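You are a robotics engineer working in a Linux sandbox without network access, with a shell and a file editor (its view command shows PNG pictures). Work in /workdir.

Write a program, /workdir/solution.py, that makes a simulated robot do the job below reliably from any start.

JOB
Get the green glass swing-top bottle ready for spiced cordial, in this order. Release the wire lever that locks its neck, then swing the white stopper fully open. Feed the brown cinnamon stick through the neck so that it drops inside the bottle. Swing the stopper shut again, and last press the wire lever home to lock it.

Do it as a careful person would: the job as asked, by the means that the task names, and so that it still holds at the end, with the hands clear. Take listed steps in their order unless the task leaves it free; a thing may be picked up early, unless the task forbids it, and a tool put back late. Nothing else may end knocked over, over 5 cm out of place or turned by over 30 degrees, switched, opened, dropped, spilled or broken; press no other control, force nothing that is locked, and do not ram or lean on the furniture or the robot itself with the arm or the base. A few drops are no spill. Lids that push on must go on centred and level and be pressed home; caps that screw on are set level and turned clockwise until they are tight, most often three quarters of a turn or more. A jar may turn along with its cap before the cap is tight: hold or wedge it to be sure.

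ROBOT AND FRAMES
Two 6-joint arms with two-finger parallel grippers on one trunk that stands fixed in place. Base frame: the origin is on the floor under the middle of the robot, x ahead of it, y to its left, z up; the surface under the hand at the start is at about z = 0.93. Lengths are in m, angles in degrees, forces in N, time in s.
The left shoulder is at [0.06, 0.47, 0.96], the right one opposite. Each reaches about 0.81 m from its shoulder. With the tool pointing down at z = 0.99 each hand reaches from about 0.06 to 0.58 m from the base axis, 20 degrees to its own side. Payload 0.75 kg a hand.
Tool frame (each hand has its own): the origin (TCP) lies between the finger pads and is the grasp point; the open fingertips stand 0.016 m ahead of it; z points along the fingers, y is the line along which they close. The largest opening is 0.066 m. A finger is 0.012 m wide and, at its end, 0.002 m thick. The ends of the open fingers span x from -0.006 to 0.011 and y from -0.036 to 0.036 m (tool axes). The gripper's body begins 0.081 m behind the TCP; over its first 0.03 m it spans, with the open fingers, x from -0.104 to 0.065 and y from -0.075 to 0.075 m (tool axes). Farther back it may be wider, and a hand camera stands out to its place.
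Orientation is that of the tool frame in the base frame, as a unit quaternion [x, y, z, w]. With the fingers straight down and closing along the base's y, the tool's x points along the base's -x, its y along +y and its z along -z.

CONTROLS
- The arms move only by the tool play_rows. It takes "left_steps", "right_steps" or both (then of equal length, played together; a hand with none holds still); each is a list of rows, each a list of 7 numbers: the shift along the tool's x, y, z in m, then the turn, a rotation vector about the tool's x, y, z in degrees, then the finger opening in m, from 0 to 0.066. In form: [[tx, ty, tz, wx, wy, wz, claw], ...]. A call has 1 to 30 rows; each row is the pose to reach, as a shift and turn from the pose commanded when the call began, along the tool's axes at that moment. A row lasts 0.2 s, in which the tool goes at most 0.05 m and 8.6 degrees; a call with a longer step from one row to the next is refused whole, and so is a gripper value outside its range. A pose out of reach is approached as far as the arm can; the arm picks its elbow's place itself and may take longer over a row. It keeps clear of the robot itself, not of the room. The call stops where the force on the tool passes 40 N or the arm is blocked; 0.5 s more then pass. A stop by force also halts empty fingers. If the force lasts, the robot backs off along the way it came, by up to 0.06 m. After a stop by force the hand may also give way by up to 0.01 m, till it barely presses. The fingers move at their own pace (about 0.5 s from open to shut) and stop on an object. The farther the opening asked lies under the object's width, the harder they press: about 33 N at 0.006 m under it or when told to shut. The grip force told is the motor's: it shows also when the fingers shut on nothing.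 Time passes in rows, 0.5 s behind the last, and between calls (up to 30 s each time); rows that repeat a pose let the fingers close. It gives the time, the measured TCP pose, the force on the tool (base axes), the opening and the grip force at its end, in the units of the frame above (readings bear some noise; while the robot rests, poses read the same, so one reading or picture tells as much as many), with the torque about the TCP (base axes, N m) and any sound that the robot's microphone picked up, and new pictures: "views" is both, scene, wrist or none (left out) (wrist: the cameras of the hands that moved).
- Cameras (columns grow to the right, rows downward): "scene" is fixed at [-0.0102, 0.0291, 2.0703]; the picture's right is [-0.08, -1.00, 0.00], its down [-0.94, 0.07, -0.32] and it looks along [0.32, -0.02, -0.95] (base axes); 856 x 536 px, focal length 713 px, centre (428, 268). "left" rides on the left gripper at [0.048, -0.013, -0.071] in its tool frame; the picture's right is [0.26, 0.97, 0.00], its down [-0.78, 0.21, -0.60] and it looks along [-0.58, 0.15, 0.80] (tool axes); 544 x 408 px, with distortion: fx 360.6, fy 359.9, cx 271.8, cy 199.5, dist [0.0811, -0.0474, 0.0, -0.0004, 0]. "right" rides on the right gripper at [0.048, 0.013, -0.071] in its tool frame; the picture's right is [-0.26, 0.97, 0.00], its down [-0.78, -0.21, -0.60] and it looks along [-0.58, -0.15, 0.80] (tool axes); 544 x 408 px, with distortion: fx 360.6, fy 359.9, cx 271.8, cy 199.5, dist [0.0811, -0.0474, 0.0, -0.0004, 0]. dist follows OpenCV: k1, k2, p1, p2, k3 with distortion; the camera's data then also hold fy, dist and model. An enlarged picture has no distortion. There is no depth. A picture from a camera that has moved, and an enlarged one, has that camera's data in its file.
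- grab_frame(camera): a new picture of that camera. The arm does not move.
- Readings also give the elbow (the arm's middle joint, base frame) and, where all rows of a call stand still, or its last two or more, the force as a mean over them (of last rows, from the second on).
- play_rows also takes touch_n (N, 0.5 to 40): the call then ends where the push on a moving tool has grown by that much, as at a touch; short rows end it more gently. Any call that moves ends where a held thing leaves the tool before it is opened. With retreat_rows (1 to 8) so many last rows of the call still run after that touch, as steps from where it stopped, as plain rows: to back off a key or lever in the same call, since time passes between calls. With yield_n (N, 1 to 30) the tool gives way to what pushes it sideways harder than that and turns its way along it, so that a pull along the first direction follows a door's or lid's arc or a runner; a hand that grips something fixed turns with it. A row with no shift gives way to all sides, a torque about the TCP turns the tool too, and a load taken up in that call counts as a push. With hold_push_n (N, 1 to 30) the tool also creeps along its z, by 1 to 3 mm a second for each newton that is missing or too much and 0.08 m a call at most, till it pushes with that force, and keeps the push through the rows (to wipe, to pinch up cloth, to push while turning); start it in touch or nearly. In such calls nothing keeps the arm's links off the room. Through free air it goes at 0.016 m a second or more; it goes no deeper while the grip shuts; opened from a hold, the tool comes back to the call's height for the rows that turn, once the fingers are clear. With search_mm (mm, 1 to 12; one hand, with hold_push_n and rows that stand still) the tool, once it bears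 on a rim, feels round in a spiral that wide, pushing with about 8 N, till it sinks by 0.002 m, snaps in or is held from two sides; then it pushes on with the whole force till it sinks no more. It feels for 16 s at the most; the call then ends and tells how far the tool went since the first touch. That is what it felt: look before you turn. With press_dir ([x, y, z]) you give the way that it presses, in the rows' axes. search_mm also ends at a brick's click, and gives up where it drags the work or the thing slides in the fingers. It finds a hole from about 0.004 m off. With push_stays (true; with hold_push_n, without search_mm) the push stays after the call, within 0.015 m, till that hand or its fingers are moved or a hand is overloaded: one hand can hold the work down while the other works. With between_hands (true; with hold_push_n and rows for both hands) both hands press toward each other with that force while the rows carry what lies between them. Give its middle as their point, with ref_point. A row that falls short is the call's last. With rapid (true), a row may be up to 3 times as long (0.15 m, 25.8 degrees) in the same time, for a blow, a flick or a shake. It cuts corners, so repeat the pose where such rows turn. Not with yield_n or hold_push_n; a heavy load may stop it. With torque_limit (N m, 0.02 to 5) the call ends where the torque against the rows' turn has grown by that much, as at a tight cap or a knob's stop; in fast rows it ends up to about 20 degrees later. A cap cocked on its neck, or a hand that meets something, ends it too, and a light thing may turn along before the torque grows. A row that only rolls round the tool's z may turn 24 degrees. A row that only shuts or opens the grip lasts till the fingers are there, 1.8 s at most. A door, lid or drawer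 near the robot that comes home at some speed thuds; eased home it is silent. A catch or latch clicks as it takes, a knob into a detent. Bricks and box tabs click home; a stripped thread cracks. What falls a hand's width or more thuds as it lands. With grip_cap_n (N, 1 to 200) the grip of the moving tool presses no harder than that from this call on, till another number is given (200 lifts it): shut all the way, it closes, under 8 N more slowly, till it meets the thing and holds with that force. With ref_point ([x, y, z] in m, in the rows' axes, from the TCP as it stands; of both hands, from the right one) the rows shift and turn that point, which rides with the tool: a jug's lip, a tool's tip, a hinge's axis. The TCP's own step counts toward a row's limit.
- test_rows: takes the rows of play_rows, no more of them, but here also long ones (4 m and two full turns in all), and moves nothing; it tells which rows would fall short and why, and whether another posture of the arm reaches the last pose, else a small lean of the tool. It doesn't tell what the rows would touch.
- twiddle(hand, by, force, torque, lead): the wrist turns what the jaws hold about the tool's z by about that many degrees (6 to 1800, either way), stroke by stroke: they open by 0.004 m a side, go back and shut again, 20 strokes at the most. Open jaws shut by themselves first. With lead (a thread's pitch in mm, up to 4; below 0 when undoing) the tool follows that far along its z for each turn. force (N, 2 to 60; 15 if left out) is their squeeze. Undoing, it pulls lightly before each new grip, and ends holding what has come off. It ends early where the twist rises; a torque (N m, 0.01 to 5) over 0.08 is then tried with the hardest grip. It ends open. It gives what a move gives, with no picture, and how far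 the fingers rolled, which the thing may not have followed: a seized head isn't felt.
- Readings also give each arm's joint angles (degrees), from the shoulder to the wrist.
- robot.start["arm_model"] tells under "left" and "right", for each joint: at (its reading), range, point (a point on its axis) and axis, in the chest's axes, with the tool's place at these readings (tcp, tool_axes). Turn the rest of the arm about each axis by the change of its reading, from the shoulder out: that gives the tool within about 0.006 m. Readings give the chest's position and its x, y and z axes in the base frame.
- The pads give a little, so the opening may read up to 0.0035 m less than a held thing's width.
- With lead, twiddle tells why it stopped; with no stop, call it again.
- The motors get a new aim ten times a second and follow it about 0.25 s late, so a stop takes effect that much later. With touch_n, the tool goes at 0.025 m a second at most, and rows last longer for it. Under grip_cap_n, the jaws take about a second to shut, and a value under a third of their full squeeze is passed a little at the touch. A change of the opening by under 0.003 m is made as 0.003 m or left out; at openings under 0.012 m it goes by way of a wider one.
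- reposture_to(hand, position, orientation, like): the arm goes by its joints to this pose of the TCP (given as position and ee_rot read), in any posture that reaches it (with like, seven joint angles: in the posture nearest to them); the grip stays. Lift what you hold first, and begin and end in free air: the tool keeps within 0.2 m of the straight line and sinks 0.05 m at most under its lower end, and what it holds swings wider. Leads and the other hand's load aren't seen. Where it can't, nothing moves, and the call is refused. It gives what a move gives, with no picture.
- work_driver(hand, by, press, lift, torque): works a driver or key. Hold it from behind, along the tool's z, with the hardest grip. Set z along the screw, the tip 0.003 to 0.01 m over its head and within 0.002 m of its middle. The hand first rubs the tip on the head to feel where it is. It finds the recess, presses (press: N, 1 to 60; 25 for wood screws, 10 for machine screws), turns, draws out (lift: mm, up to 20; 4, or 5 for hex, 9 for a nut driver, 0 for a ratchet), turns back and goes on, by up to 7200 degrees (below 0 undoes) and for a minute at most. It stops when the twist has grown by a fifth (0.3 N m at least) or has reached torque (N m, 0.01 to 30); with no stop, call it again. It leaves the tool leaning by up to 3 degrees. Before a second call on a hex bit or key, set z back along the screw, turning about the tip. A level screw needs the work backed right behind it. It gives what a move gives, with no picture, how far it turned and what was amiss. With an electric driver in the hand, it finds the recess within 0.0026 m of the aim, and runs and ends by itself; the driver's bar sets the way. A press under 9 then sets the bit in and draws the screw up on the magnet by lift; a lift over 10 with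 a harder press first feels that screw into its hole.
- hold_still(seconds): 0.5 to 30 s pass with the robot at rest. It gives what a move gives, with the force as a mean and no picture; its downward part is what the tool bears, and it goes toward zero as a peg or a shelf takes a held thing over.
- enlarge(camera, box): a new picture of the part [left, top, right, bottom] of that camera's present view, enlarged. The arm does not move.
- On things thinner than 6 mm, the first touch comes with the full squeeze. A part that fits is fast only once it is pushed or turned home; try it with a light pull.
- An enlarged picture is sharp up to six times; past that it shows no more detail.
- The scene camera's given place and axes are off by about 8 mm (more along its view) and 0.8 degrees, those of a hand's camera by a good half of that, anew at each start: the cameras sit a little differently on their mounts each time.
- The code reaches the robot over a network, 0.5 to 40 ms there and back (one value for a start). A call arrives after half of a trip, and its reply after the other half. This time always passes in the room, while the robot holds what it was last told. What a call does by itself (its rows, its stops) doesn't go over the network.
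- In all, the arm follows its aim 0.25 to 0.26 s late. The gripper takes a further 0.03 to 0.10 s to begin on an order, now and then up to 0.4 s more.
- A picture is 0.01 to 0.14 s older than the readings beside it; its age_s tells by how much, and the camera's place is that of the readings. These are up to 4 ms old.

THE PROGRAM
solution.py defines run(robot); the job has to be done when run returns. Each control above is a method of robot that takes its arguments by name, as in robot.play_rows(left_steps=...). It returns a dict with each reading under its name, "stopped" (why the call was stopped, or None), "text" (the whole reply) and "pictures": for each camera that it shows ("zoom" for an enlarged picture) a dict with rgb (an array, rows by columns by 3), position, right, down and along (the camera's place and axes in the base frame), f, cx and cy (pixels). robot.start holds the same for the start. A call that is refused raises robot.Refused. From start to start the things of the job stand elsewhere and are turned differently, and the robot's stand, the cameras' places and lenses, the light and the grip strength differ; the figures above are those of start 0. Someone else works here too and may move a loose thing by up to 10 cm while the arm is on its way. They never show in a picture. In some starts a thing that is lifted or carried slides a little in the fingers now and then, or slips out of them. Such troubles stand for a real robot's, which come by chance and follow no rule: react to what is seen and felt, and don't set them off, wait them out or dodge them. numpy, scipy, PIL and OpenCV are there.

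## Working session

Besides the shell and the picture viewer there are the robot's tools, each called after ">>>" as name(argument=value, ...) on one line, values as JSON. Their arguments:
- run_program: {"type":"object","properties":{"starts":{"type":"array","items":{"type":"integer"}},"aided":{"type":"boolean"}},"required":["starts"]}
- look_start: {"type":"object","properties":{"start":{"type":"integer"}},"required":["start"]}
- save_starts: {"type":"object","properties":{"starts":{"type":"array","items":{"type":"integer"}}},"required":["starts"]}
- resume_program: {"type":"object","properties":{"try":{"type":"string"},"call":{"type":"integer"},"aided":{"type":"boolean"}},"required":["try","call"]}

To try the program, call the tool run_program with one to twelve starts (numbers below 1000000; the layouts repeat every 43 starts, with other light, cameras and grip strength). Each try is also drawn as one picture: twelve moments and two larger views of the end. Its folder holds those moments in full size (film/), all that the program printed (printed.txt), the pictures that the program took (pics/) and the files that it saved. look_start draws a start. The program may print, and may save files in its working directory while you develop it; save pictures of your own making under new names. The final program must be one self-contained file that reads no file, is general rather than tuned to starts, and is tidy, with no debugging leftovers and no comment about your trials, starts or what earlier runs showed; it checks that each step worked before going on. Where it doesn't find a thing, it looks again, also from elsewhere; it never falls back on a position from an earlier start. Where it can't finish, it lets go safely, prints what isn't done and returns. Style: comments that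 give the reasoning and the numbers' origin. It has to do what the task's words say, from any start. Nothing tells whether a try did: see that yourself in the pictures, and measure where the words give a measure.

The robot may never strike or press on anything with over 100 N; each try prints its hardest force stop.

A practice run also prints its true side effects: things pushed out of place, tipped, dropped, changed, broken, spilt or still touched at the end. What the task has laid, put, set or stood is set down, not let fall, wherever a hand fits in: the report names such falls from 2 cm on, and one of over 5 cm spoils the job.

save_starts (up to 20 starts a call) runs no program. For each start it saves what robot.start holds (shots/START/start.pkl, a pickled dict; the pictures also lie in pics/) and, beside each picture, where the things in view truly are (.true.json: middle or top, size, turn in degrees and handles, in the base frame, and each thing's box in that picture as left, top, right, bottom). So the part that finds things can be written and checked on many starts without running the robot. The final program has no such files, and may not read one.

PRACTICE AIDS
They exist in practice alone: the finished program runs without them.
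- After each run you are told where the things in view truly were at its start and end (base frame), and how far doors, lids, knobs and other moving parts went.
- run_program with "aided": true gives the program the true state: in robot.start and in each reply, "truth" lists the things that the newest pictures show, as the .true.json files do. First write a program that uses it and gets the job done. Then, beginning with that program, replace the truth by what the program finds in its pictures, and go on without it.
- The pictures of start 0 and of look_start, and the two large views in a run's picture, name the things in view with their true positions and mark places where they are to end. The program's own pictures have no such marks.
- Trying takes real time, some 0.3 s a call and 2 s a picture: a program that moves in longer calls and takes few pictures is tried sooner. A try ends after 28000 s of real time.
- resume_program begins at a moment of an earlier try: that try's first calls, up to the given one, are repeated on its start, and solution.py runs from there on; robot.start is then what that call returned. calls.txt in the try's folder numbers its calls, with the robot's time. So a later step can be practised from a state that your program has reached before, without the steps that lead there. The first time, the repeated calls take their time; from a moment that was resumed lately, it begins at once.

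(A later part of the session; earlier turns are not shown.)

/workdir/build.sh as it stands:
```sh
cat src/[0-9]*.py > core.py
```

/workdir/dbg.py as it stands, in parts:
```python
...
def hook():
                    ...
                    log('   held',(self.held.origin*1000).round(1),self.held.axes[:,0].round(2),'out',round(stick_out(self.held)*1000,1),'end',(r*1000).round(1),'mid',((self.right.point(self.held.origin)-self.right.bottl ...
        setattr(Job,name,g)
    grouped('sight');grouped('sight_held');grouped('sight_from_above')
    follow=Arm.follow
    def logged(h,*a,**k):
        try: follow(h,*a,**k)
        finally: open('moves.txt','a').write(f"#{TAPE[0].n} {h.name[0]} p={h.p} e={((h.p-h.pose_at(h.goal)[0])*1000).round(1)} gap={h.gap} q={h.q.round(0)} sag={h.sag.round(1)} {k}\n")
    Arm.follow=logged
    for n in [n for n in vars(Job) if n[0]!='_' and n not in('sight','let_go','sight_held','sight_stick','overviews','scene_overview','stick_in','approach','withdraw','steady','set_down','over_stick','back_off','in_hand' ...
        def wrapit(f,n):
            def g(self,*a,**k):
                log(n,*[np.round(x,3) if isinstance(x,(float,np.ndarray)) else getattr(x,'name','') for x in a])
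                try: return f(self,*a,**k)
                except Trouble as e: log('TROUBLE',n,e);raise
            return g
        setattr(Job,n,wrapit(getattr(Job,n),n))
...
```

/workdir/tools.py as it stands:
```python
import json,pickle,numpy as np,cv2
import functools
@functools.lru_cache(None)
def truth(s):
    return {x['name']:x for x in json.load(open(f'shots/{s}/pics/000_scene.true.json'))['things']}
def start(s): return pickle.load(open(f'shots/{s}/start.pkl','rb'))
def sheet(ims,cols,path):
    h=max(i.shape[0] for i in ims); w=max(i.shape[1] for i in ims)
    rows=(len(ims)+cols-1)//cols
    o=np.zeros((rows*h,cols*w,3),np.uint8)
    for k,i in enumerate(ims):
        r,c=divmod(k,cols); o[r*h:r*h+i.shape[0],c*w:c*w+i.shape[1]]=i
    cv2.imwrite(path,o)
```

```bash
cd /workdir && sed -n 301,620p src/6_job.py
```

```text
        stand = work_stand(left, self.right, self.stick, stand_places(self.edge))
        if self.come_near() is self.right:
            self.bring(self.right, stand, stand.origin)
            self.come_near(left)
        self.bring(left, stand, stand.origin)
        self.take_hold(left, left.bottle.facing + HOLD_SIDE)
        left.rest()
        self.right.bottle = left.bottle

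    # ------------------------------------------------------------ lever and stopper

    def approach(self, pose, doubt):
        """Bring the right hand to 2 cm from pose(bottle, back), looking at the bottle on the way."""
        hand = self.right
        if hand.q[5] > 0:
            # The two arms' ideas of one place differ by up to 4 cm.
            hand.travel(standoff(hand, pose, 0.11), WRIST_UP)
            self.sight(hand, 0.05, doubt)
        hand.settle(standoff(hand, pose, 0.06), 3 * MM)
        self.sight(hand, 0.025, doubt)
        hand.settle(pose(hand.bottle, 0.022))
        self.sight(hand, 0.015)

    def release_lever(self):
        self.steady()
        hand = self.right
        self.approach(lambda bottle, back: lever_pose(hand, bottle, *LEVER_LIFT[0], back), "lever")
        bottle = hand.bottle
        hand.settle(lever_pose(hand, bottle, *LEVER_LIFT[0]), step=0.006)
        hand.follow([lever_pose(hand, bottle, *point) for point in LEVER_LIFT[1:]], step=0.003, free=False)
        hand.follow([lever_pose(hand, bottle, *LEVER_LIFT[-2], back) for back in (0.0, 0.035)], step=0.008)
        if self.sight(hand, doubt="lever").lever < LEVER_OPEN - 5:
            raise Trouble("the lever did not come up")

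    def swing_stopper(self, target):
        """Pinch the cap and roll it about its hinge, 5 degrees past the stop for the arm's softness."""
        def room(angle):
            # Open, the cap lies close by the neck: one finger has to go in between them.
            return 0.032 if angle > 60 else 0.044

        def pose(bottle, back):
            return stopper_pose(hand, bottle, self.bottle.stopper, stopper_side(hand, bottle), back)

        self.steady()
        hand = self.right
        self.approach(pose, "stopper")
        bottle, side, way = hand.bottle, stopper_side(hand, hand.bottle), 1 if target else -1
        if abs(bottle.stopper - target) < 4:
            return
        hand.set_gap(room(bottle.stopper))
        hand.settle(pose(bottle, 0.0), step=0.006)
        hand.set_gap(0.0, grip_cap_n=LIGHT_GRIP)
        if abs(hand.gap - 0.022) > 0.005:
            raise Trouble("the fingers did not get the stopper")
        # The last 20 degrees go slowly, to ease it onto its stop.
        angles = np.r_[np.arange(bottle.stopper, target - 20 * way, 5 * way), target + way * np.arange(-20, 5, 2)]
        hand.follow([stopper_pose(hand, bottle, a, side) for a in angles if (a - bottle.stopper) * way > 0], swing=6, free=False)
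        self.bottle.angles[1] = target
        hand.set_gap(room(target))
        hand.move(pose(bottle, 0.035), step=0.008)
        hand.move(standoff(hand, pose, 0.06), gap=FULL_GAP)
        if abs(self.sight(hand, 0.02, "stopper").stopper - target) > 6:
            raise Trouble("the stopper did not go all the way")
        self.bottle.angles[1] = target

    def open_stopper(self):
        self.swing_stopper(STOPPER_OPEN)

    def shut_stopper(self):
        self.swing_stopper(0.0)

    def lock_lever(self):
        self.steady()
        hand, above = self.right, LEVER_OPEN + 14
        self.approach(lambda bottle, back: press_pose(hand, bottle, above, back=back), "lever")
        bottle = hand.bottle
        hand.settle(press_pose(hand, bottle, above), step=0.006)
        hand.sounds.clear()
        hand.follow([press_pose(hand, bottle, a) for a in np.arange(above - 4, -1, -5)], step=0.003, free=False)
        for down in np.arange(2, 16, 3) * MM:
            clicked = "click" in " ".join(hand.sounds)
            hand.move(press_pose(hand, bottle, 0, down), step=0.002, free=False)
            if clicked:
                break
        # Outward and back, not up: the finger may have slid off the bar and be below it.
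        hand.shift(bottle.axes[:, 0] * 0.01 - hand.axes[:, 2] * 0.03, step=0.008)
        hand.move(press_pose(hand, bottle, 15, back=0.04))
        if self.sight(hand, doubt="lever").lever > 5:
            raise Trouble("the lever did not lock")
        self.bottle.angles[0] = 0.0

    # ------------------------------------------------------------ the stick

    def reach_stick(self):
        """Find the stick and set the right hand's fingertips down at it; gives the pick that this was for."""
        hand = self.right
        self.withdraw(hand)
        self.find_stick()
        pick = best_pick(hand, stick_choices(hand, self.stick), self.left.bottle, 0.02)
        if pick is None:
            self.steady(anew=True)
            pick = best_pick(hand, stick_choices(hand, self.stick), self.left.bottle, 0.01)
        if pick is None:
            raise Trouble("there is no room to pick up the stick")
        _, led, tilt, lean, how = pick
        stick = led if how != "rake" else self.stick
        offset, spin = led.origin - stick.origin, turn(UP, led.facing - stick.facing)
        hand.travel(pick_pose(hand, led, tilt, lean, 0.07), WRIST_DOWN)
        stick = self.sight_stick(stick, 0.04)
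        hand.settle(pick_pose(hand, stick.moved(offset, spin), tilt, lean, 0.025), 2 * MM)
        stick = self.sight_stick(stick, 0.012)
        p, R = pick_pose(hand, stick.moved(offset, spin), tilt, lean)
        # Half open, a leaning hand's lower finger meets the counter hardly before the other.
        hand.settle((p + UP * 0.018, R), gap=0.026 if how == "lift" else 0.036)
        hand.land(0.045)
        # The stick lies level, so its seeming slope is a tilt of the hand that the readings miss.
        return pick._replace(tilt=tilt - rise(stick.axes[:, 0]))

    def pick_stick(self):
        """Take the stick; one that lies too far away for that is first drawn nearer over the counter."""
        hand = self.right
        for _ in range(3):
            pick = self.reach_stick()
            if pick.how != "rake":
                hand.set_gap(0.0, grip_cap_n=LIGHT_GRIP)
            if pick.how == "lift":
                self.held, self.picked = as_picked(pick.tilt), hand.q
                hand.move(self.over_stick(), step=0.01)
                self.in_hand()
                return
            hand.rest()
            way = level(heading(hand.shoulder - hand.p)) * 0.1 - UP * 2 * MM
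            way[0] = max(way[0], self.edge + EDGE_MARGIN - self.stick.origin[0])
            hand.shift(way, step=0.008)
            hand.set_gap(0.036)
            hand.shift(UP * 0.04, step=0.01)
        raise Trouble("the stick could not be drawn within reach")

    def over_stick(self):
        """Clear of the counter where the stick was picked, and drawn in a little, as the arm may be at full stretch."""
        p, R = self.right.pose_at(self.picked)
        return p + UP * 0.02 - R[:, 2] * 0.04 + unit(self.right.shoulder - p) * 0.02, R

    def lay_stick(self):
        """Take the stick back to where it lay."""
        hand = self.right
        if flat_distance(hand.p, self.bottle.origin) < 0.06:
            hand.shift(UP * 0.03, step=0.006)
        self.back_off(hand, 0.16)
        hand.glide(hand.solve(self.over_stick(), self.picked), arch=0.04)
        p, R = hand.pose_at(self.picked)
        hand.settle((p + UP * 0.025, R), 3 * MM)
        hand.land(0.05)
        hand.rest()

    def feed_depth(self):
        """How deep the stick can go in while it is held, if it sits in the fingers well enough for that."""
        pitch = self.held.axes[2, 0]
        # The fingers, thicker farther back, stay 2 mm off the lip; more is needed if they point upward.
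        depth = stick_out(self.held) - 10 * MM + 14 * MM * min(pitch, 0)
        if depth < FED_DEPTH + MM or not -0.4 < pitch < 0.6:
            raise Trouble("the stick sits badly in the fingers")
        return min(depth, FED_DEPTH + 4 * MM)

    def enter_mouth(self, pose, back):
        """Centre the stick's end just over the mouth, or so far back from there, and lower it; gives whether it went in."""
        hand = self.right
        for look in range(4):
            hand.settle(pose(stick_out(self.held) + (6 if look else 12) * MM, back), step=0.004)
            if look < 2:
                self.sight_held()
            self.sight_from_above()
            depth = self.feed_depth()
            # The bore leaves the stick 5 mm a side.
            if look and flat_distance(self.stick_end() + hand.axes[:, 2] * back, 0) < 2.5 * MM:
                break
        for _ in range(2):
            if hand.lower(self.stick_end()[2] + depth):
                break
            attempt(self.robot, lambda: self.sight(hand))
            if self.stick_end()[2] < -FED_DEPTH:
                return flat_distance(self.stick_end(), 0) < 12 * MM and self.stick_behind_glass()
        return False

    def feed_stick(self):
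        if self.picked is not None:
            # A go that failed may have nudged the stopper.
            self.open_stopper()
        self.steady()
        self.pick_stick()
        hand = self.right
        side = feed_side(hand, hand.bottle, self.held) or FEED_SIDE - 10

        def pose(height, back=0.0, aside=0.0):
            return feed_pose(hand, hand.bottle, self.held, side, height, back, aside)

        # The hand turns level well away from the bottle, and all the way over the counter. On its way in it
        # keeps the mouth in the strip of its picture that neither the fingers nor the stick hide.
        ways_in = np.array([[-36, 160, 32], [-8, 80, 24], [4, 45, 14]]) * MM
        q = hand.posture(pose(*ways_in[0]), WRIST_DOWN, FULL_REACH)
        if q is None:
            raise Trouble("the stick cannot be brought upright to the mouth")
        hand.glide(q, arch=0.04)
        for way_in, reach in zip(ways_in, (0.05, 0.02, 0.012)):
            hand.settle(pose(*way_in), 2 * MM)
            self.sight(hand, reach)
        self.sight_held()
        self.feed_depth()
        hand.follow([pose(stick_out(self.held) + 14 * MM, back) for back in (0.045, 0.0)], step=0.012)
        # Should it land on the lip, the aim is most likely off along the fingers. Much farther in lies the bail.
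        for back in np.array([0, -5, 5, 0, 10]) * MM:
            if self.enter_mouth(pose, back):
                break
            hand.shift(UP * (14 * MM - self.stick_end()[2]), step=0.005)
        else:
            raise Trouble("the stick did not go into the mouth")
        hand.sounds.clear()
        # Opened no wider than this, the fingers keep clear of the bail.
        hand.set_gap(0.017)
        self.held = None
        hand.shift(UP * 0.015 - hand.axes[:, 2] * 0.04, step=0.01)
        landed = "thud" in " ".join(hand.sounds)
        self.withdraw(hand)
        astray = self.stick_in(*self.scene_overview())
        if not landed or astray and flat_distance(astray.origin, self.bottle.origin) > 0.06:
            raise Trouble("the stick did not drop into the bottle")

    # ------------------------------------------------------------ finishing and recovering

    def back_off(self, hand, distance):
        """Straight back from the bottle, if the hand is nearer to it than that."""
        short = distance - flat_distance(hand.p, self.bottle.origin) if self.bottle else 0.0
        if short > 0:
            hand.shift(UP * 0.01 - hand.axes[:, 2] * short, step=0.012)

    def withdraw(self, hand):
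        """Home, out of the scene camera's way."""
        self.back_off(hand, 0.11)
        if hand.aim_gap < FULL_GAP and not (self.held and hand is self.right):
            hand.set_gap(FULL_GAP)
        hand.go_home()

    def put_back(self):
        hand = self.come_near(self.carrier(self.stood.origin))
        self.bring(hand, self.stood, stand_places(self.edge)[0])
        self.withdraw(hand)

    def clear_right(self):
        hand = self.right
        if self.held and STICK_GAP[0] < hand.gap < STICK_GAP[1]:
            self.lay_stick()
        self.held = None
        if hand.gap < 0.03:
            hand.set_gap(0.032)
        if hand.p[2] < COUNTER_Z + 0.05:
            hand.shift(UP * 0.02 - hand.axes[:, 2] * 0.04)
        self.withdraw(hand)

    def release_bottle(self):
        try:
            if self.lifted:
                self.set_down()
        finally:
            self.lifted = None
            self.let_go()

    def recover(self, thoroughly):
        """Get the right hand clear while the left one still steadies the bottle; then, if need be, that one too."""
        if self.lifted or self.holder is self.right:
            attempt(self.robot, self.release_bottle)
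        attempt(self.robot, self.clear_right)
        if thoroughly or self.holder is None:
            attempt(self.robot, self.release_bottle)
            attempt(self.robot, lambda: self.withdraw(self.left))


def attempt(robot, action):
    """Do it; gives what went wrong, or None."""
    try:
        action()
    except (Trouble, robot.Refused) as trouble:
        return str(trouble)
    return None


def run(robot):
    job = Job(robot)
    steps = [("release the wire lever", job.release_lever), ("swing the stopper open", job.open_stopper),
             ("drop the cinnamon stick into the bottle", job.feed_stick), ("swing the stopper shut", job.shut_stopper),
             ("press the wire lever home", job.lock_lever), ("put the bottle back", job.put_back)]
    for number, (name, step) in enumerate(steps):
        for failures in range(ATTEMPTS):
            trouble = attempt(robot, step)
            if trouble is None:
                break
            print(f"Could not {name}: {trouble}.")
            job.recover(thoroughly=failures % 2 == 1)
        else:
            print("Not done: " + "; ".join(name for name, _ in steps[number:]) + ".")
            return
    print("Done.")
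```

```bash
cd /workdir && sed -i "s/'carrier','recover')/'carrier','recover','slid')/" dbg.py && sh build.sh && python -c "import dbg"
```

```text
(no output)
```

>>> run_program(starts=[32,37,22,7,41,24,27,40,36,39,2,11], aided=true)

```text
start 32: the program ran to its end; ended at 366 s after 243 calls; force stops 0; side effects: none; picture: runs/025_start32/film.png
truly, at the start (base frame, m): apple bottle wire lever middle [0.466, 0.041, 1.107], turned to -0.0 degrees (shut 0.0, open 60.0); apple bottle stopper middle [0.458, 0.026, 1.142], turned to -0.0 degrees (shut 0.0, open 130.0); cinnamon stick middle [0.402, -0.078, 0.934], turned 123.0 degrees; apple bottle middle [0.458, 0.027, 1.032], turned 150.0 degrees; coffee mill crank middle [0.66, -0.556, 1.119], turned to -0.0 degrees (shut 0.0, open 360.0); pistachio middle [0.603, 0.459, 0.942], turned -100.0 degrees; pistachio middle [0.603, 0.435, 0.942], turned -120.0 degrees; pistachio middle [0.613, 0.447, 0.941], turned -86.0 degrees; pistachio middle [0.617, 0.477, 0.942], turned 174.0 degrees; pistachio middle [0.619, 0.424, 0.942], turned -68.0 degrees; pistachio middle [0.624, 0.466, 0.941], turned -148.0 degrees; grey bowl middle [0.635, 0.447, 0.962], turned 0.0 degrees; pistachio middle [0.626, 0.434, 0.941], turned -33.0 degrees; pistachio middle [0.635, 0.481, 0.943], turned 116.0 degrees; pistachio middle [0.636, 0.447, 0.941], turned 92.0 degrees; pistachio middle [0.634, 0.419, 0.942], turned 30.0 degrees
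truly, at the end (base frame, m): apple bottle wire lever middle [0.469, 0.039, 1.107], turned to -0.0 degrees (shut 0.0, open 60.0); apple bottle stopper middle [0.46, 0.024, 1.142], turned to -0.0 degrees (shut 0.0, open 130.0); cinnamon stick middle [0.455, 0.026, 0.966], turned 169.0 degrees; apple bottle middle [0.46, 0.025, 1.032], turned 150.0 degrees; coffee mill crank middle [0.66, -0.556, 1.119], turned to -0.0 degrees (shut 0.0, open 360.0); pistachio middle [0.603, 0.459, 0.942], turned -100.0 degrees; pistachio middle [0.603, 0.435, 0.942], turned -120.0 degrees; pistachio middle [0.613, 0.447, 0.941], turned -86.0 degrees; pistachio middle [0.617, 0.477, 0.942], turned 174.0 degrees; pistachio middle [0.619, 0.424, 0.942], turned -68.0 degrees; pistachio middle [0.624, 0.466, 0.941], turned -148.0 degrees; grey bowl middle [0.635, 0.447, 0.962], turned 0.0 degrees; pistachio middle [0.626, 0.434, 0.941], turned -33.0 degrees; pistachio middle [0.635, 0.481, 0.943], turned 116.0 degrees; grounds cup middle [0.636, -0.5, 0.967], turned -90.0 degrees; coffee mill middle [0.66, -0.5, 1.011], turned -90.0 degrees
truly, parts that move: apple bottle wire lever turns from 0 (shut) to 60 (open) degrees: -0 at the start, -0 to 60 on the way, -0 at the end; apple bottle stopper turns from 0 (shut) to 130 (open) degrees: -0 at the start, -0 to 130 on the way, -0 at the end; coffee mill crank turns from 0 (shut) to 360 (open) degrees: -0 at the start, -0 to -0 on the way, -0 at the end; drawer unit top drawer slides from 0 (shut) to 400 (open) mm: 0 at the start, 0 to 0 on the way, 0 at the end; baking cabinet top drawer slides from 0 (shut) to 400 (open) mm: 0 at the start, 0 to 0 on the way, 0 at the end; drawer unit third drawer slides from 0 (shut) to 400 (open)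 mm: 0 at the start, 0 to 0 on the way, 0 at the end
Could not swing the stopper shut: it found no way there; nothing moved.
Done.

start 37: the program ran to its end; ended at 482 s after 317 calls; force stops 0; side effects: none; picture: runs/025_start37/film.png
truly, at the start (base frame, m): apple bottle wire lever middle [0.485, 0.077, 1.107], turned to -0.0 degrees (shut 0.0, open 60.0); apple bottle stopper middle [0.499, 0.067, 1.142], turned to -0.0 degrees (shut 0.0, open 130.0); cinnamon stick middle [0.637, -0.277, 0.934], turned 121.0 degrees; apple bottle middle [0.498, 0.067, 1.032], turned -128.0 degrees
truly, at the end (base frame, m): apple bottle wire lever middle [0.483, 0.075, 1.107], turned to -0.0 degrees (shut 0.0, open 60.0); apple bottle stopper middle [0.496, 0.064, 1.142], turned to -0.0 degrees (shut 0.0, open 130.0); cinnamon stick middle [0.495, 0.051, 0.968], turned -1.0 degrees; apple bottle middle [0.495, 0.064, 1.032], turned -129.0 degrees
truly, parts that move: apple bottle wire lever turns from 0 (shut) to 60 (open) degrees: -0 at the start, -0 to 60 on the way, -0 at the end; apple bottle stopper turns from 0 (shut) to 130 (open) degrees: -0 at the start, -0 to 130 on the way, -0 at the end; drawer unit top drawer slides from 0 (shut) to 400 (open) mm: 0 at the start, 0 to 0 on the way, 0 at the end; coffee mill crank turns from 0 (shut) to 360 (open) degrees: -0 at the start, -0 to -0 on the way, -0 at the end; coffee maker switch turns from 0 (shut) to 24 (open) degrees: -0 at the start, -0 to -0 on the way, -0 at the end; baking cabinet top drawer slides from 0 (shut) to 400 (open) mm: 0 at the start, 0 to 0 on the way, 0 at the end
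Could not press the wire lever home: the bottle was not seen where it should be.
Done.

start 22: the program ran to its end; ended at 420 s after 280 calls; force stops 0; side effects: none; picture: runs/025_start22/film.png
truly, at the start (base frame, m): apple bottle wire lever middle [0.329, 0.072, 1.107], turned to -0.0 degrees (shut 0.0, open 60.0); apple bottle stopper middle [0.344, 0.081, 1.142], turned to -0.0 degrees (shut 0.0, open 130.0); cinnamon stick middle [0.462, -0.067, 0.934], turned -79.0 degrees; apple bottle middle [0.343, 0.081, 1.032], turned -58.0 degrees; coffee mill crank middle [0.66, -0.506, 1.119], turned to -0.0 degrees (shut 0.0, open 360.0); pistachio middle [0.603, 0.485, 0.942], turned -120.0 degrees; pistachio middle [0.603, 0.509, 0.942], turned -100.0 degrees; pistachio middle [0.613, 0.497, 0.941], turned -86.0 degrees; pistachio middle [0.619, 0.474, 0.942], turned -68.0 degrees; pistachio middle [0.617, 0.527, 0.942], turned 174.0 degrees; pistachio middle [0.626, 0.484, 0.941], turned -33.0 degrees; grey bowl middle [0.635, 0.497, 0.962], turned 0.0 degrees; pistachio middle [0.624, 0.516, 0.941], turned -148.0 degrees; pistachio middle [0.634, 0.469, 0.942], turned 30.0 degrees; pistachio middle [0.636, 0.497, 0.941], turned 92.0 degrees; pistachio middle [0.635, 0.531, 0.943], turned 116.0 degrees
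truly, at the end (base frame, m): apple bottle wire lever middle [0.344, 0.076, 1.107], turned to -0.0 degrees (shut 0.0, open 60.0); apple bottle stopper middle [0.358, 0.085, 1.142], turned to -0.0 degrees (shut 0.0, open 130.0); cinnamon stick middle [0.357, 0.085, 0.961], turned 34.0 degrees; apple bottle middle [0.357, 0.085, 1.032], turned -55.0 degrees; coffee mill crank middle [0.66, -0.506, 1.119], turned to -0.0 degrees (shut 0.0, open 360.0); pistachio middle [0.603, 0.485, 0.942], turned -120.0 degrees; pistachio middle [0.603, 0.509, 0.942], turned -100.0 degrees; pistachio middle [0.613, 0.497, 0.941], turned -86.0 degrees; pistachio middle [0.619, 0.474, 0.942], turned -68.0 degrees; pistachio middle [0.617, 0.527, 0.942], turned 174.0 degrees; pistachio middle [0.626, 0.484, 0.941], turned -33.0 degrees; grey bowl middle [0.635, 0.497, 0.962], turned 0.0 degrees; pistachio middle [0.624, 0.516, 0.941], turned -148.0 degrees; pistachio middle [0.634, 0.469, 0.942], turned 30.0 degrees; pistachio middle [0.636, 0.497, 0.941], turned 92.0 degrees; pistachio middle [0.635, 0.531, 0.943], turned 116.0 degrees
truly, parts that move: apple bottle wire lever turns from 0 (shut) to 60 (open) degrees: -0 at the start, -0 to 60 on the way, -0 at the end; apple bottle stopper turns from 0 (shut) to 130 (open) degrees: -0 at the start, -0 to 130 on the way, -0 at the end; coffee mill crank turns from 0 (shut) to 360 (open) degrees: -0 at the start, -0 to -0 on the way, -0 at the end; baking cabinet top drawer slides from 0 (shut) to 400 (open) mm: 0 at the start, 0 to 0 on the way, 0 at the end; drawer unit top drawer slides from 0 (shut) to 400 (open) mm: 0 at the start, 0 to 0 on the way, 0 at the end; drawer unit third drawer slides from 0 (shut) to 400 (open) mm: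 0 at the start, 0 to 0 on the way, 0 at the end
Done.

start 7: the program ran to its end; ended at 365 s after 244 calls; force stops 0; side effects: none; picture: runs/025_start7/film.png
truly, at the start (base frame, m): apple bottle wire lever middle [0.448, 0.021, 1.107], turned to -0.0 degrees (shut 0.0, open 60.0); apple bottle stopper middle [0.447, 0.038, 1.142], turned to -0.0 degrees (shut 0.0, open 130.0); cinnamon stick middle [0.619, -0.159, 0.934], turned -56.0 degrees; apple bottle middle [0.447, 0.037, 1.032], turned 5.0 degrees; pistachio middle [0.603, 0.485, 0.942], turned -120.0 degrees; pistachio middle [0.603, 0.509, 0.942], turned -100.0 degrees; pistachio middle [0.613, 0.497, 0.941], turned -86.0 degrees; pistachio middle [0.619, 0.474, 0.942], turned -68.0 degrees; pistachio middle [0.617, 0.527, 0.942], turned 174.0 degrees; pistachio middle [0.626, 0.484, 0.941], turned -33.0 degrees; grey bowl middle [0.635, 0.497, 0.962], turned 0.0 degrees; pistachio middle [0.624, 0.516, 0.941], turned -148.0 degrees; pistachio middle [0.634, 0.469, 0.942], turned 30.0 degrees; pistachio middle [0.636, 0.497, 0.941], turned 92.0 degrees; pistachio middle [0.635, 0.531, 0.943], turned 116.0 degrees; grounds cup middle [0.636, -0.45, 0.967], turned -90.0 degrees
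truly, at the end (base frame, m): apple bottle wire lever middle [0.445, 0.017, 1.107], turned to -0.0 degrees (shut 0.0, open 60.0); apple bottle stopper middle [0.444, 0.034, 1.142], turned to -0.0 degrees (shut 0.0, open 130.0); cinnamon stick middle [0.459, 0.04, 0.968], turned 1.0 degrees; apple bottle middle [0.444, 0.034, 1.032], turned 3.0 degrees; pistachio middle [0.603, 0.485, 0.942], turned -120.0 degrees; pistachio middle [0.603, 0.509, 0.942], turned -100.0 degrees; pistachio middle [0.613, 0.497, 0.941], turned -86.0 degrees; pistachio middle [0.619, 0.474, 0.942], turned -68.0 degrees; pistachio middle [0.617, 0.527, 0.942], turned 174.0 degrees; pistachio middle [0.626, 0.484, 0.941], turned -33.0 degrees; grey bowl middle [0.635, 0.497, 0.962], turned 0.0 degrees; pistachio middle [0.624, 0.516, 0.941], turned -148.0 degrees; pistachio middle [0.634, 0.469, 0.942], turned 30.0 degrees; pistachio middle [0.636, 0.497, 0.941], turned 92.0 degrees; pistachio middle [0.635, 0.531, 0.943], turned 116.0 degrees; grounds cup middle [0.636, -0.45, 0.967], turned -90.0 degrees
truly, parts that move: apple bottle wire lever turns from 0 (shut) to 60 (open) degrees: -0 at the start, -0 to 60 on the way, -0 at the end; apple bottle stopper turns from 0 (shut) to 130 (open) degrees: -0 at the start, -0 to 130 on the way, -0 at the end; mug wall cupboard flap turns from 0 (shut) to 85 (open) degrees: 0 at the start, 0 to 0 on the way, 0 at the end; baking cabinet top drawer slides from 0 (shut) to 400 (open) mm: 0 at the start, 0 to 0 on the way, 0 at the end; drawer unit top drawer slides from 0 (shut) to 400 (open) mm: 0 at the start, 0 to 0 on the way, 0 at the end; coffee mill crank turns from 0 (shut) to 360 (open) degrees: -0 at the start, -0 to -0 on the way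, -0 at the end
Done.

start 41: the program ran to its end; ended at 352 s after 229 calls; force stops 0; side effects: none; picture: runs/025_start41/film.png
truly, at the start (base frame, m): apple bottle wire lever middle [0.471, 0.027, 1.107], turned to -0.0 degrees (shut 0.0, open 60.0); apple bottle stopper middle [0.455, 0.035, 1.142], turned to -0.0 degrees (shut 0.0, open 130.0); cinnamon stick middle [0.555, -0.167, 0.934], turned 37.0 degrees; apple bottle middle [0.456, 0.035, 1.032], turned 62.0 degrees; pistachio middle [0.653, 0.459, 0.942], turned -100.0 degrees; pistachio middle [0.653, 0.435, 0.942], turned -120.0 degrees; pistachio middle [0.663, 0.447, 0.941], turned -86.0 degrees; pistachio middle [0.667, 0.477, 0.942], turned 174.0 degrees; pistachio middle [0.669, 0.424, 0.942], turned -68.0 degrees; pistachio middle [0.674, 0.466, 0.941], turned -148.0 degrees; grey bowl middle [0.685, 0.447, 0.962], turned 0.0 degrees; pistachio middle [0.676, 0.434, 0.941], turned -33.0 degrees; pistachio middle [0.685, 0.481, 0.943], turned 116.0 degrees; pistachio middle [0.686, 0.447, 0.941], turned 92.0 degrees; pistachio middle [0.684, 0.419, 0.942], turned 30.0 degrees; dip bowl middle [0.655, 0.645, 0.96], turned 0.0 degrees
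truly, at the end (base frame, m): apple bottle wire lever middle [0.475, 0.026, 1.107], turned to -0.0 degrees (shut 0.0, open 60.0); apple bottle stopper middle [0.459, 0.034, 1.142], turned to -0.0 degrees (shut 0.0, open 130.0); cinnamon stick middle [0.453, 0.045, 0.969], turned 26.0 degrees; apple bottle middle [0.46, 0.033, 1.032], turned 64.0 degrees; pistachio middle [0.653, 0.459, 0.942], turned -100.0 degrees; pistachio middle [0.653, 0.435, 0.942], turned -120.0 degrees; pistachio middle [0.663, 0.447, 0.941], turned -86.0 degrees; pistachio middle [0.667, 0.477, 0.942], turned 174.0 degrees; pistachio middle [0.669, 0.424, 0.942], turned -68.0 degrees; pistachio middle [0.674, 0.466, 0.941], turned -148.0 degrees; pistachio middle [0.676, 0.434, 0.941], turned -33.0 degrees; grey bowl middle [0.685, 0.447, 0.962], turned 0.0 degrees; pistachio middle [0.685, 0.481, 0.943], turned 116.0 degrees; pistachio middle [0.686, 0.447, 0.941], turned 92.0 degrees; pistachio middle [0.684, 0.419, 0.942], turned 30.0 degrees; dip bowl middle [0.655, 0.645, 0.96], turned 0.0 degrees
truly, parts that move: apple bottle wire lever turns from 0 (shut) to 60 (open) degrees: -0 at the start, -0 to 60 on the way, -0 at the end; apple bottle stopper turns from 0 (shut) to 130 (open) degrees: -0 at the start, -0 to 130 on the way, -0 at the end; drawer unit top drawer slides from 0 (shut) to 400 (open) mm: 0 at the start, 0 to 0 on the way, 0 at the end; coffee mill crank turns from 0 (shut) to 360 (open) degrees: -0 at the start, -0 to -0 on the way, -0 at the end; baking cabinet top drawer slides from 0 (shut) to 400 (open) mm: 0 at the start, 0 to 0 on the way, 0 at the end; drawer unit third drawer slides from 0 (shut) to 400 (open) mm: 0 at the start, 0 to 0 on the way, 0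 at the end
Done.

start 24: the program ran to its end; ended at 422 s after 284 calls; force stops 0; side effects: none; picture: runs/025_start24/film.png
truly, at the start (base frame, m): apple bottle wire lever middle [0.479, 0.051, 1.107], turned to -0.0 degrees (shut 0.0, open 60.0); apple bottle stopper middle [0.495, 0.043, 1.142], turned to -0.0 degrees (shut 0.0, open 130.0); cinnamon stick middle [0.459, -0.124, 0.934], turned -46.0 degrees; apple bottle middle [0.494, 0.043, 1.032], turned -118.0 degrees; dip bowl middle [0.655, 0.545, 0.96], turned 0.0 degrees; pistachio middle [0.653, 0.359, 0.942], turned -100.0 degrees; pistachio middle [0.653, 0.335, 0.942], turned -120.0 degrees; pistachio middle [0.667, 0.377, 0.942], turned 174.0 degrees; pistachio middle [0.663, 0.347, 0.941], turned -86.0 degrees; round table mat middle [0.675, 0.535, 0.931], turned 0.0 degrees; pistachio middle [0.674, 0.366, 0.941], turned -148.0 degrees; pistachio middle [0.685, 0.381, 0.943], turned 116.0 degrees
truly, at the end (base frame, m): apple bottle wire lever middle [0.488, 0.046, 1.107], turned to -0.0 degrees (shut 0.0, open 60.0); apple bottle stopper middle [0.503, 0.038, 1.142], turned to -0.0 degrees (shut 0.0, open 130.0); cinnamon stick middle [0.502, 0.038, 0.962], turned -30.0 degrees; apple bottle middle [0.502, 0.038, 1.032], turned -121.0 degrees; dip bowl middle [0.655, 0.545, 0.96], turned 0.0 degrees; pistachio middle [0.653, 0.359, 0.942], turned -100.0 degrees; pistachio middle [0.653, 0.335, 0.942], turned -120.0 degrees; pistachio middle [0.667, 0.377, 0.942], turned 174.0 degrees; pistachio middle [0.663, 0.347, 0.941], turned -86.0 degrees; round table mat middle [0.675, 0.535, 0.931], turned 0.0 degrees; pistachio middle [0.674, 0.366, 0.941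], turned -148.0 degrees; pistachio middle [0.685, 0.381, 0.943], turned 116.0 degrees; grey bowl middle [0.685, 0.347, 0.962], turned 0.0 degrees; pistachio middle [0.669, 0.324, 0.942], turned -68.0 degrees
truly, parts that move: apple bottle wire lever turns from 0 (shut) to 60 (open) degrees: -0 at the start, -0 to 60 on the way, -0 at the end; apple bottle stopper turns from 0 (shut) to 130 (open) degrees: -0 at the start, -0 to 130 on the way, -0 at the end; drawer unit top drawer slides from 0 (shut) to 400 (open) mm: 0 at the start, 0 to 0 on the way, 0 at the end; drawer unit third drawer slides from 0 (shut) to 400 (open) mm: 0 at the start, 0 to 0 on the way, 0 at the end
Done.

start 27: the program ran to its end; ended at 420 s after 280 calls; force stops 0; side effects: none; picture: runs/025_start27/film.png
truly, at the start (base frame, m): apple bottle wire lever middle [0.496, 0.027, 1.107], turned to -0.0 degrees (shut 0.0, open 60.0); apple bottle stopper middle [0.497, 0.01, 1.142], turned to -0.0 degrees (shut 0.0, open 130.0); cinnamon stick middle [0.443, -0.097, 0.934], turned 127.0 degrees; apple bottle middle [0.497, 0.011, 1.032], turned -176.0 degrees; coffee mill crank middle [0.66, -0.506, 1.119], turned to -0.0 degrees (shut 0.0, open 360.0); pistachio middle [0.603, 0.485, 0.942], turned -120.0 degrees; pistachio middle [0.603, 0.509, 0.942], turned -100.0 degrees; pistachio middle [0.613, 0.497, 0.941], turned -86.0 degrees; pistachio middle [0.619, 0.474, 0.942], turned -68.0 degrees; pistachio middle [0.617, 0.527, 0.942], turned 174.0 degrees; pistachio middle [0.626, 0.484, 0.941], turned -33.0 degrees; grey bowl middle [0.635, 0.497, 0.962], turned 0.0 degrees; pistachio middle [0.624, 0.516, 0.941], turned -148.0 degrees; pistachio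 middle [0.634, 0.469, 0.942], turned 30.0 degrees; pistachio middle [0.636, 0.497, 0.941], turned 92.0 degrees; grounds cup middle [0.636, -0.45, 0.967], turned -90.0 degrees
truly, at the end (base frame, m): apple bottle wire lever middle [0.502, 0.023, 1.107], turned to -0.0 degrees (shut 0.0, open 60.0); apple bottle stopper middle [0.502, 0.006, 1.142], turned to -0.0 degrees (shut 0.0, open 130.0); cinnamon stick middle [0.514, -0.003, 0.969], turned 63.0 degrees; apple bottle middle [0.502, 0.007, 1.032], turned -179.0 degrees; coffee mill crank middle [0.66, -0.506, 1.119], turned to -0.0 degrees (shut 0.0, open 360.0); pistachio middle [0.603, 0.485, 0.942], turned -120.0 degrees; pistachio middle [0.603, 0.509, 0.942], turned -100.0 degrees; pistachio middle [0.613, 0.497, 0.941], turned -86.0 degrees; pistachio middle [0.619, 0.474, 0.942], turned -68.0 degrees; pistachio middle [0.617, 0.527, 0.942], turned 174.0 degrees; pistachio middle [0.626, 0.484, 0.941], turned -33.0 degrees; grey bowl middle [0.635, 0.497, 0.962], turned 0.0 degrees; pistachio middle [0.624, 0.516, 0.941], turned -148.0 degrees; pistachio middle [0.634, 0.469, 0.942], turned 30.0 degrees; grounds cup middle [0.636, -0.45, 0.967], turned -90.0 degrees; coffee mill middle [0.66, -0.45, 1.011], turned -90.0 degrees
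truly, parts that move: apple bottle wire lever turns from 0 (shut) to 60 (open) degrees: -0 at the start, -0 to 60 on the way, -0 at the end; apple bottle stopper turns from 0 (shut) to 130 (open) degrees: -0 at the start, -0 to 130 on the way, -0 at the end; coffee mill crank turns from 0 (shut) to 360 (open) degrees: -0 at the start, -0 to -0 on the way, -0 at the end; mug wall cupboard flap turns from 0 (shut) to 85 (open) degrees: 0 at the start, 0 to 0 on the way, 0 at the end; baking cabinet top drawer slides from 0 (shut) to 400 (open) mm: 0 at the start, 0 to 0 on the way, 0 at the end; drawer unit top drawer slides from 0 (shut) to 400 (open) mm: 0 at the start, 0 to 0 on the way, 0 at the end
Could not drop the cinnamon stick into the bottle: the stick was not seen where it should be.
Done.

start 40: the program ran to its end; ended at 329 s after 213 calls; force stops 0; side effects: none; picture: runs/025_start40/film.png
truly, at the start (base frame, m): apple bottle wire lever middle [0.504, 0.023, 1.107], turned to -0.0 degrees (shut 0.0, open 60.0); apple bottle stopper middle [0.488, 0.017, 1.142], turned to -0.0 degrees (shut 0.0, open 130.0); cinnamon stick middle [0.453, -0.095, 0.934], turned -20.0 degrees; apple bottle middle [0.489, 0.017, 1.032], turned 111.0 degrees; coffee mill crank middle [0.71, -0.556, 1.119], turned to -0.0 degrees (shut 0.0, open 360.0); pistachio middle [0.674, 0.466, 0.941], turned -148.0 degrees; grey bowl middle [0.685, 0.447, 0.962], turned 0.0 degrees; pistachio middle [0.676, 0.434, 0.941], turned -33.0 degrees; pistachio middle [0.685, 0.481, 0.943], turned 116.0 degrees; pistachio middle [0.686, 0.447, 0.941], turned 92.0 degrees; pistachio middle [0.684, 0.419, 0.942], turned 30.0 degrees; dip bowl middle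 [0.655, 0.645, 0.96], turned 0.0 degrees; grounds cup middle [0.686, -0.5, 0.967], turned -90.0 degrees; coffee mill middle [0.71, -0.5, 1.011], turned -90.0 degrees; pistachio middle [0.693, 0.46, 0.941], turned 145.0 degrees
truly, at the end (base frame, m): apple bottle wire lever middle [0.517, 0.022, 1.107], turned to -0.0 degrees (shut 0.0, open 60.0); apple bottle stopper middle [0.5, 0.018, 1.142], turned to -0.0 degrees (shut 0.0, open 130.0); cinnamon stick middle [0.493, 0.024, 0.967], turned -106.0 degrees; apple bottle middle [0.501, 0.018, 1.032], turned 106.0 degrees; coffee mill crank middle [0.71, -0.556, 1.119], turned to -0.0 degrees (shut 0.0, open 360.0); pistachio middle [0.674, 0.466, 0.941], turned -148.0 degrees; pistachio middle [0.676, 0.434, 0.941], turned -33.0 degrees; grey bowl middle [0.685, 0.447, 0.962], turned 0.0 degrees; pistachio middle [0.685, 0.481, 0.943], turned 116.0 degrees; pistachio middle [0.686, 0.447, 0.941], turned 92.0 degrees; pistachio middle [0.684, 0.419, 0.942], turned 30.0 degrees; dip bowl middle [0.655, 0.645, 0.96], turned 0.0 degrees; grounds cup middle [0.686, -0.5, 0.967], turned -90.0 degrees; coffee mill middle [0.71, -0.5, 1.011], turned -90.0 degrees; pistachio middle [0.693, 0.46, 0.941], turned 145.0 degrees
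truly, parts that move: apple bottle wire lever turns from 0 (shut) to 60 (open) degrees: -0 at the start, -0 to 60 on the way, -0 at the end; apple bottle stopper turns from 0 (shut) to 130 (open) degrees: -0 at the start, -0 to 130 on the way, -0 at the end; coffee mill crank turns from 0 (shut) to 360 (open) degrees: -0 at the start, -0 to -0 on the way, -0 at the end; drawer unit top drawer slides from 0 (shut) to 400 (open) mm: 0 at the start, 0 to 0 on the way, 0 at the end; baking cabinet top drawer slides from 0 (shut) to 400 (open) mm: 0 at the start, 0 to 0 on the way, 0 at the end; drawer unit third drawer slides from 0 (shut) to 400 (open) mm: 0 at the start, 0 to 0 on the way, 0 at the end
Done.

start 36: the program ran to its end; ended at 749 s after 572 calls; force stops 5, the hardest at 40 N; side effects: swing bottle was pushed out of place; picture: runs/025_start36/film.png
truly, at the start (base frame, m): apple bottle wire lever middle [0.555, -0.042, 1.107], turned to -0.0 degrees (shut 0.0, open 60.0); apple bottle stopper middle [0.539, -0.048, 1.142], turned to -0.0 degrees (shut 0.0, open 130.0); cinnamon stick middle [0.355, -0.072, 0.934], turned 57.0 degrees; apple bottle middle [0.54, -0.048, 1.032], turned 113.0 degrees; pistachio middle [0.613, 0.497, 0.941], turned -86.0 degrees; pistachio middle [0.619, 0.474, 0.942], turned -68.0 degrees; pistachio middle [0.617, 0.527, 0.942], turned 174.0 degrees; pistachio middle [0.626, 0.484, 0.941], turned -33.0 degrees; grey bowl middle [0.635, 0.497, 0.962], turned 0.0 degrees; pistachio middle [0.624, 0.516, 0.941], turned -148.0 degrees; pistachio middle [0.634, 0.469, 0.942], turned 30.0 degrees; pistachio middle [0.636, 0.497, 0.941], turned 92.0 degrees; grounds cup middle [0.636,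 -0.45, 0.967], turned -90.0 degrees; coffee mill middle [0.66, -0.45, 1.011], turned -90.0 degrees; pistachio middle [0.635, 0.531, 0.943], turned 116.0 degrees; pistachio middle [0.644, 0.483, 0.942], turned 19.0 degrees
truly, at the end (base frame, m): apple bottle wire lever middle [0.606, -0.108, 1.107], turned to -0.0 degrees (shut 0.0, open 60.0); apple bottle stopper middle [0.59, -0.114, 1.142], turned to -0.0 degrees (shut 0.0, open 130.0); cinnamon stick middle [0.591, -0.114, 0.961], turned -47.0 degrees; apple bottle middle [0.591, -0.114, 1.032], turned 110.0 degrees; pistachio middle [0.613, 0.497, 0.941], turned -86.0 degrees; pistachio middle [0.619, 0.474, 0.942], turned -68.0 degrees; pistachio middle [0.617, 0.527, 0.942], turned 174.0 degrees; pistachio middle [0.626, 0.484, 0.941], turned -33.0 degrees; grey bowl middle [0.635, 0.497, 0.962], turned 0.0 degrees; pistachio middle [0.624, 0.516, 0.941], turned -148.0 degrees; pistachio middle [0.634, 0.469, 0.942], turned 30.0 degrees; pistachio middle [0.636, 0.497, 0.941], turned 92.0 degrees; grounds cup middle [0.636, -0.45, 0.967], turned -90.0 degrees; coffee mill middle [0.66, -0.45, 1.011], turned -90.0 degrees; pistachio middle [0.635, 0.531, 0.943], turned 116.0 degrees; pistachio middle [0.644, 0.483, 0.942], turned 19.0 degrees
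truly, parts that move: apple bottle wire lever turns from 0 (shut) to 60 (open) degrees: -0 at the start, -0 to 60 on the way, -0 at the end; apple bottle stopper turns from 0 (shut) to 130 (open) degrees: -0 at the start, -0 to 130 on the way, -0 at the end; baking cabinet top drawer slides from 0 (shut) to 400 (open) mm: 0 at the start, 0 to 0 on the way, 0 at the end; drawer unit top drawer slides from 0 (shut) to 400 (open) mm: 0 at the start, 0 to 0 on the way, 0 at the end; coffee mill crank turns from 0 (shut) to 360 (open) degrees: -0 at the start, -0 to -0 on the way, -0 at the end; mug wall cupboard flap turns from 0 (shut) to 85 (open) degrees: 0 at the start, 0 to 0 on the way, 0 at the end
Could not put the bottle back: the bottle was not seen where it should be.
Could not put the bottle back: the bottle is out of reach.
Could not put the bottle back: the bottle is out of reach.
Could not put the bottle back: the bottle is out of reach.
Could not put the bottle back: the bottle is out of reach.
Could not put the bottle back: the bottle is out of reach.
Not done: put the bottle back.

start 39: the program ran to its end; ended at 571 s after 424 calls; force stops 5, the hardest at 40 N; side effects: none; picture: runs/025_start39/film.png
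truly, at the start (base frame, m): apple bottle wire lever middle [0.603, -0.06, 1.107], turned to -0.0 degrees (shut 0.0, open 60.0); apple bottle stopper middle [0.586, -0.058, 1.142], turned to -0.0 degrees (shut 0.0, open 130.0); cinnamon stick middle [0.355, -0.185, 0.934], turned 1.0 degrees; apple bottle middle [0.587, -0.058, 1.032], turned 83.0 degrees; dip bowl middle [0.605, 0.495, 0.96], turned 0.0 degrees; round table mat middle [0.625, 0.485, 0.931], turned 0.0 degrees; pistachio middle [0.603, 0.309, 0.942], turned -100.0 degrees; pistachio middle [0.617, 0.327, 0.942], turned 174.0 degrees; pistachio middle [0.603, 0.285, 0.942], turned -120.0 degrees; pistachio middle [0.613, 0.297, 0.941], turned -86.0 degrees; pistachio middle [0.624, 0.316, 0.941], turned -148.0 degrees; pistachio middle [0.635, 0.331, 0.943], turned 116.0 degrees; grey bowl middle [0.635, 0.297, 0.962], turned 0.0 degrees; coffee mill crank middle [0.66, -0.706, 1.119], turned to -0.0 degrees (shut 0.0, open 360.0); pistachio middle [0.619, 0.274, 0.942], turned -68.0 degrees; pistachio middle [0.647, 0.33, 0.942], turned 145.0 degrees
truly, at the end (base frame, m): apple bottle wire lever middle [0.605, -0.069, 1.107], turned to -0.0 degrees (shut 0.0, open 60.0); apple bottle stopper middle [0.588, -0.066, 1.142], turned to -0.0 degrees (shut 0.0, open 130.0); cinnamon stick middle [0.592, -0.077, 0.968], turned 23.0 degrees; apple bottle middle [0.589, -0.066, 1.032], turned 79.0 degrees; dip bowl middle [0.605, 0.495, 0.96], turned 0.0 degrees; round table mat middle [0.625, 0.485, 0.931], turned 0.0 degrees; pistachio middle [0.603, 0.309, 0.942], turned -100.0 degrees; pistachio middle [0.617, 0.327, 0.942], turned 174.0 degrees; pistachio middle [0.603, 0.285, 0.942], turned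 -120.0 degrees; pistachio middle [0.613, 0.297, 0.941], turned -86.0 degrees; pistachio middle [0.624, 0.316, 0.941], turned -148.0 degrees; pistachio middle [0.635, 0.331, 0.943], turned 116.0 degrees; grey bowl middle [0.635, 0.297, 0.962], turned 0.0 degrees; pistachio middle [0.619, 0.274, 0.942], turned -68.0 degrees; coffee mill crank middle [0.66, -0.706, 1.119], turned to -0.0 degrees (shut 0.0, open 360.0); pistachio middle [0.626, 0.284, 0.941], turned -33.0 degrees
truly, parts that move: apple bottle wire lever turns from 0 (shut) to 60 (open) degrees: -0 at the start, -0 to 60 on the way, -0 at the end; apple bottle stopper turns from 0 (shut) to 130 (open) degrees: -0 at the start, -0 to 130 on the way, -0 at the end; coffee mill crank turns from 0 (shut) to 360 (open) degrees: -0 at the start, -0 to -0 on the way, -0 at the end; drawer unit top drawer slides from 0 (shut) to 400 (open) mm: 0 at the start, 0 to 0 on the way, 0 at the end
Could not release the wire lever: the bottle was not seen where it should be.
Could not release the wire lever: the bottle was not seen where it should be.
Could not release the wire lever: the bottle was not seen where it should be.
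Done.

start 2: the program ran to its end; ended at 421 s after 281 calls; force stops 0; side effects: none; picture: runs/025_start2/film.png
truly, at the start (base frame, m): apple bottle wire lever middle [0.509, 0.053, 1.107], turned to -0.0 degrees (shut 0.0, open 60.0); apple bottle stopper middle [0.525, 0.045, 1.142], turned to -0.0 degrees (shut 0.0, open 130.0); cinnamon stick middle [0.508, -0.29, 0.934], turned -115.0 degrees; apple bottle middle [0.524, 0.045, 1.032], turned -118.0 degrees; coffee mill crank middle [0.66, -0.506, 1.119], turned to -0.0 degrees (shut 0.0, open 360.0); pistachio middle [0.603, 0.485, 0.942], turned -120.0 degrees; pistachio middle [0.603, 0.509, 0.942], turned -100.0 degrees; pistachio middle [0.613, 0.497, 0.941], turned -86.0 degrees; pistachio middle [0.619, 0.474, 0.942], turned -68.0 degrees; pistachio middle [0.617, 0.527, 0.942], turned 174.0 degrees; pistachio middle [0.626, 0.484, 0.941], turned -33.0 degrees; grey bowl middle [0.635, 0.497, 0.962], turned 0.0 degrees; pistachio middle [0.624, 0.516, 0.941], turned -148.0 degrees; pistachio middle [0.634, 0.469, 0.942], turned 30.0 degrees; pistachio middle [0.636, 0.497, 0.941], turned 92.0 degrees; grounds cup middle [0.636, -0.45, 0.967], turned -90.0 degrees
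truly, at the end (base frame, m): apple bottle wire lever middle [0.517, 0.044, 1.107], turned to -0.0 degrees (shut 0.0, open 60.0); apple bottle stopper middle [0.532, 0.036, 1.142], turned to -0.0 degrees (shut 0.0, open 130.0); cinnamon stick middle [0.53, 0.025, 0.968], turned -116.0 degrees; apple bottle middle [0.531, 0.036, 1.032], turned -120.0 degrees; coffee mill crank middle [0.66, -0.506, 1.119], turned to -0.0 degrees (shut 0.0, open 360.0); pistachio middle [0.603, 0.485, 0.942], turned -120.0 degrees; pistachio middle [0.603, 0.509, 0.942], turned -100.0 degrees; pistachio middle [0.613, 0.497, 0.941], turned -86.0 degrees; pistachio middle [0.619, 0.474, 0.942], turned -68.0 degrees; pistachio middle [0.617, 0.527, 0.942], turned 174.0 degrees; pistachio middle [0.626, 0.484, 0.941], turned -33.0 degrees; grey bowl middle [0.635, 0.497, 0.962], turned 0.0 degrees; pistachio middle [0.624, 0.516, 0.941], turned -148.0 degrees; pistachio middle [0.634, 0.469, 0.942], turned 30.0 degrees; grounds cup middle [0.636, -0.45, 0.967], turned -90.0 degrees; coffee mill middle [0.66, -0.45, 1.011], turned -90.0 degrees
truly, parts that move: apple bottle wire lever turns from 0 (shut) to 60 (open) degrees: -0 at the start, -0 to 60 on the way, -0 at the end; apple bottle stopper turns from 0 (shut) to 130 (open) degrees: -0 at the start, -0 to 130 on the way, -0 at the end; coffee mill crank turns from 0 (shut) to 360 (open) degrees: -0 at the start, -0 to -0 on the way, -0 at the end; mug wall cupboard flap turns from 0 (shut) to 85 (open) degrees: 0 at the start, 0 to 0 on the way, 0 at the end; baking cabinet top drawer slides from 0 (shut) to 400 (open) mm: 0 at the start, 0 to 0 on the way, 0 at the end; drawer unit top drawer slides from 0 (shut) to 400 (open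) mm: 0 at the start, 0 to 0 on the way, 0 at the end; coffee maker switch turns from 0 (shut) to 24 (open) degrees: -0 at the start, -0 to -0 on the way, -0 at the end
Done.

start 11: the program ran to its end; ended at 379 s after 246 calls; force stops 0; side effects: none; picture: runs/025_start11/film.png
truly, at the start (base frame, m): apple bottle wire lever middle [0.432, 0.09, 1.107], turned to -0.0 degrees (shut 0.0, open 60.0); apple bottle stopper middle [0.439, 0.074, 1.142], turned to -0.0 degrees (shut 0.0, open 130.0); cinnamon stick middle [0.363, -0.246, 0.934], turned 171.0 degrees; apple bottle middle [0.439, 0.075, 1.032], turned -155.0 degrees; coffee mill crank middle [0.61, -0.456, 1.119], turned to -0.0 degrees (shut 0.0, open 360.0); pistachio middle [0.553, 0.559, 0.942], turned -100.0 degrees; pistachio middle [0.569, 0.524, 0.942], turned -68.0 degrees; pistachio middle [0.563, 0.547, 0.941], turned -86.0 degrees; pistachio middle [0.576, 0.534, 0.941], turned -33.0 degrees; coffee canister middle [0.58, -0.57, 0.97], turned -90.0 degrees; grey bowl middle [0.585, 0.547, 0.962], turned 0.0 degrees; pistachio middle [0.567, 0.577, 0.942], turned 174.0 degrees; pistachio middle [0.584, 0.519, 0.942], turned 30.0 degrees; pistachio middle [0.574, 0.566, 0.941], turned -148.0 degrees; coffee mill middle [0.61, -0.4, 1.011], turned -90.0 degrees; grounds cup middle [0.586, -0.4, 0.967], turned -90.0 degrees
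truly, at the end (base frame, m): apple bottle wire lever middle [0.429, 0.096, 1.107], turned to -0.0 degrees (shut 0.0, open 60.0); apple bottle stopper middle [0.436, 0.08, 1.142], turned to -0.0 degrees (shut 0.0, open 130.0); cinnamon stick middle [0.434, 0.08, 0.969], turned -32.0 degrees; apple bottle middle [0.436, 0.081, 1.032], turned -156.0 degrees; coffee mill crank middle [0.61, -0.456, 1.119], turned to -0.0 degrees (shut 0.0, open 360.0); pistachio middle [0.553, 0.559, 0.942], turned -100.0 degrees; pistachio middle [0.569, 0.524, 0.942], turned -68.0 degrees; pistachio middle [0.563, 0.547, 0.941], turned -86.0 degrees; pistachio middle [0.576, 0.534, 0.941], turned -33.0 degrees; grey bowl middle [0.585, 0.547, 0.962], turned 0.0 degrees; coffee canister middle [0.58, -0.57, 0.97], turned -90.0 degrees; pistachio middle [0.567, 0.577, 0.942], turned 174.0 degrees; pistachio middle [0.584, 0.519, 0.942], turned 30.0 degrees; pistachio middle [0.574, 0.566, 0.941], turned -148.0 degrees; coffee mill middle [0.61, -0.4, 1.011], turned -90.0 degrees; pistachio middle [0.586, 0.547, 0.941], turned 92.0 degrees
truly, parts that move: apple bottle wire lever turns from 0 (shut) to 60 (open) degrees: -0 at the start, -0 to 60 on the way, -0 at the end; apple bottle stopper turns from 0 (shut) to 130 (open) degrees: -0 at the start, -0 to 130 on the way, -0 at the end; coffee mill crank turns from 0 (shut) to 360 (open) degrees: -0 at the start, -0 to -0 on the way, -0 at the end; mug wall cupboard flap turns from 0 (shut) to 85 (open) degrees: 0 at the start, 0 to 0 on the way, 0 at the end; baking cabinet top drawer slides from 0 (shut) to 400 (open) mm: 0 at the start, 0 to 0 on the way, 0 at the end; drawer unit top drawer slides from 0 (shut) to 400 (open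) mm: 0 at the start, 0 to 0 on the way, 0 at the end
Done.
```

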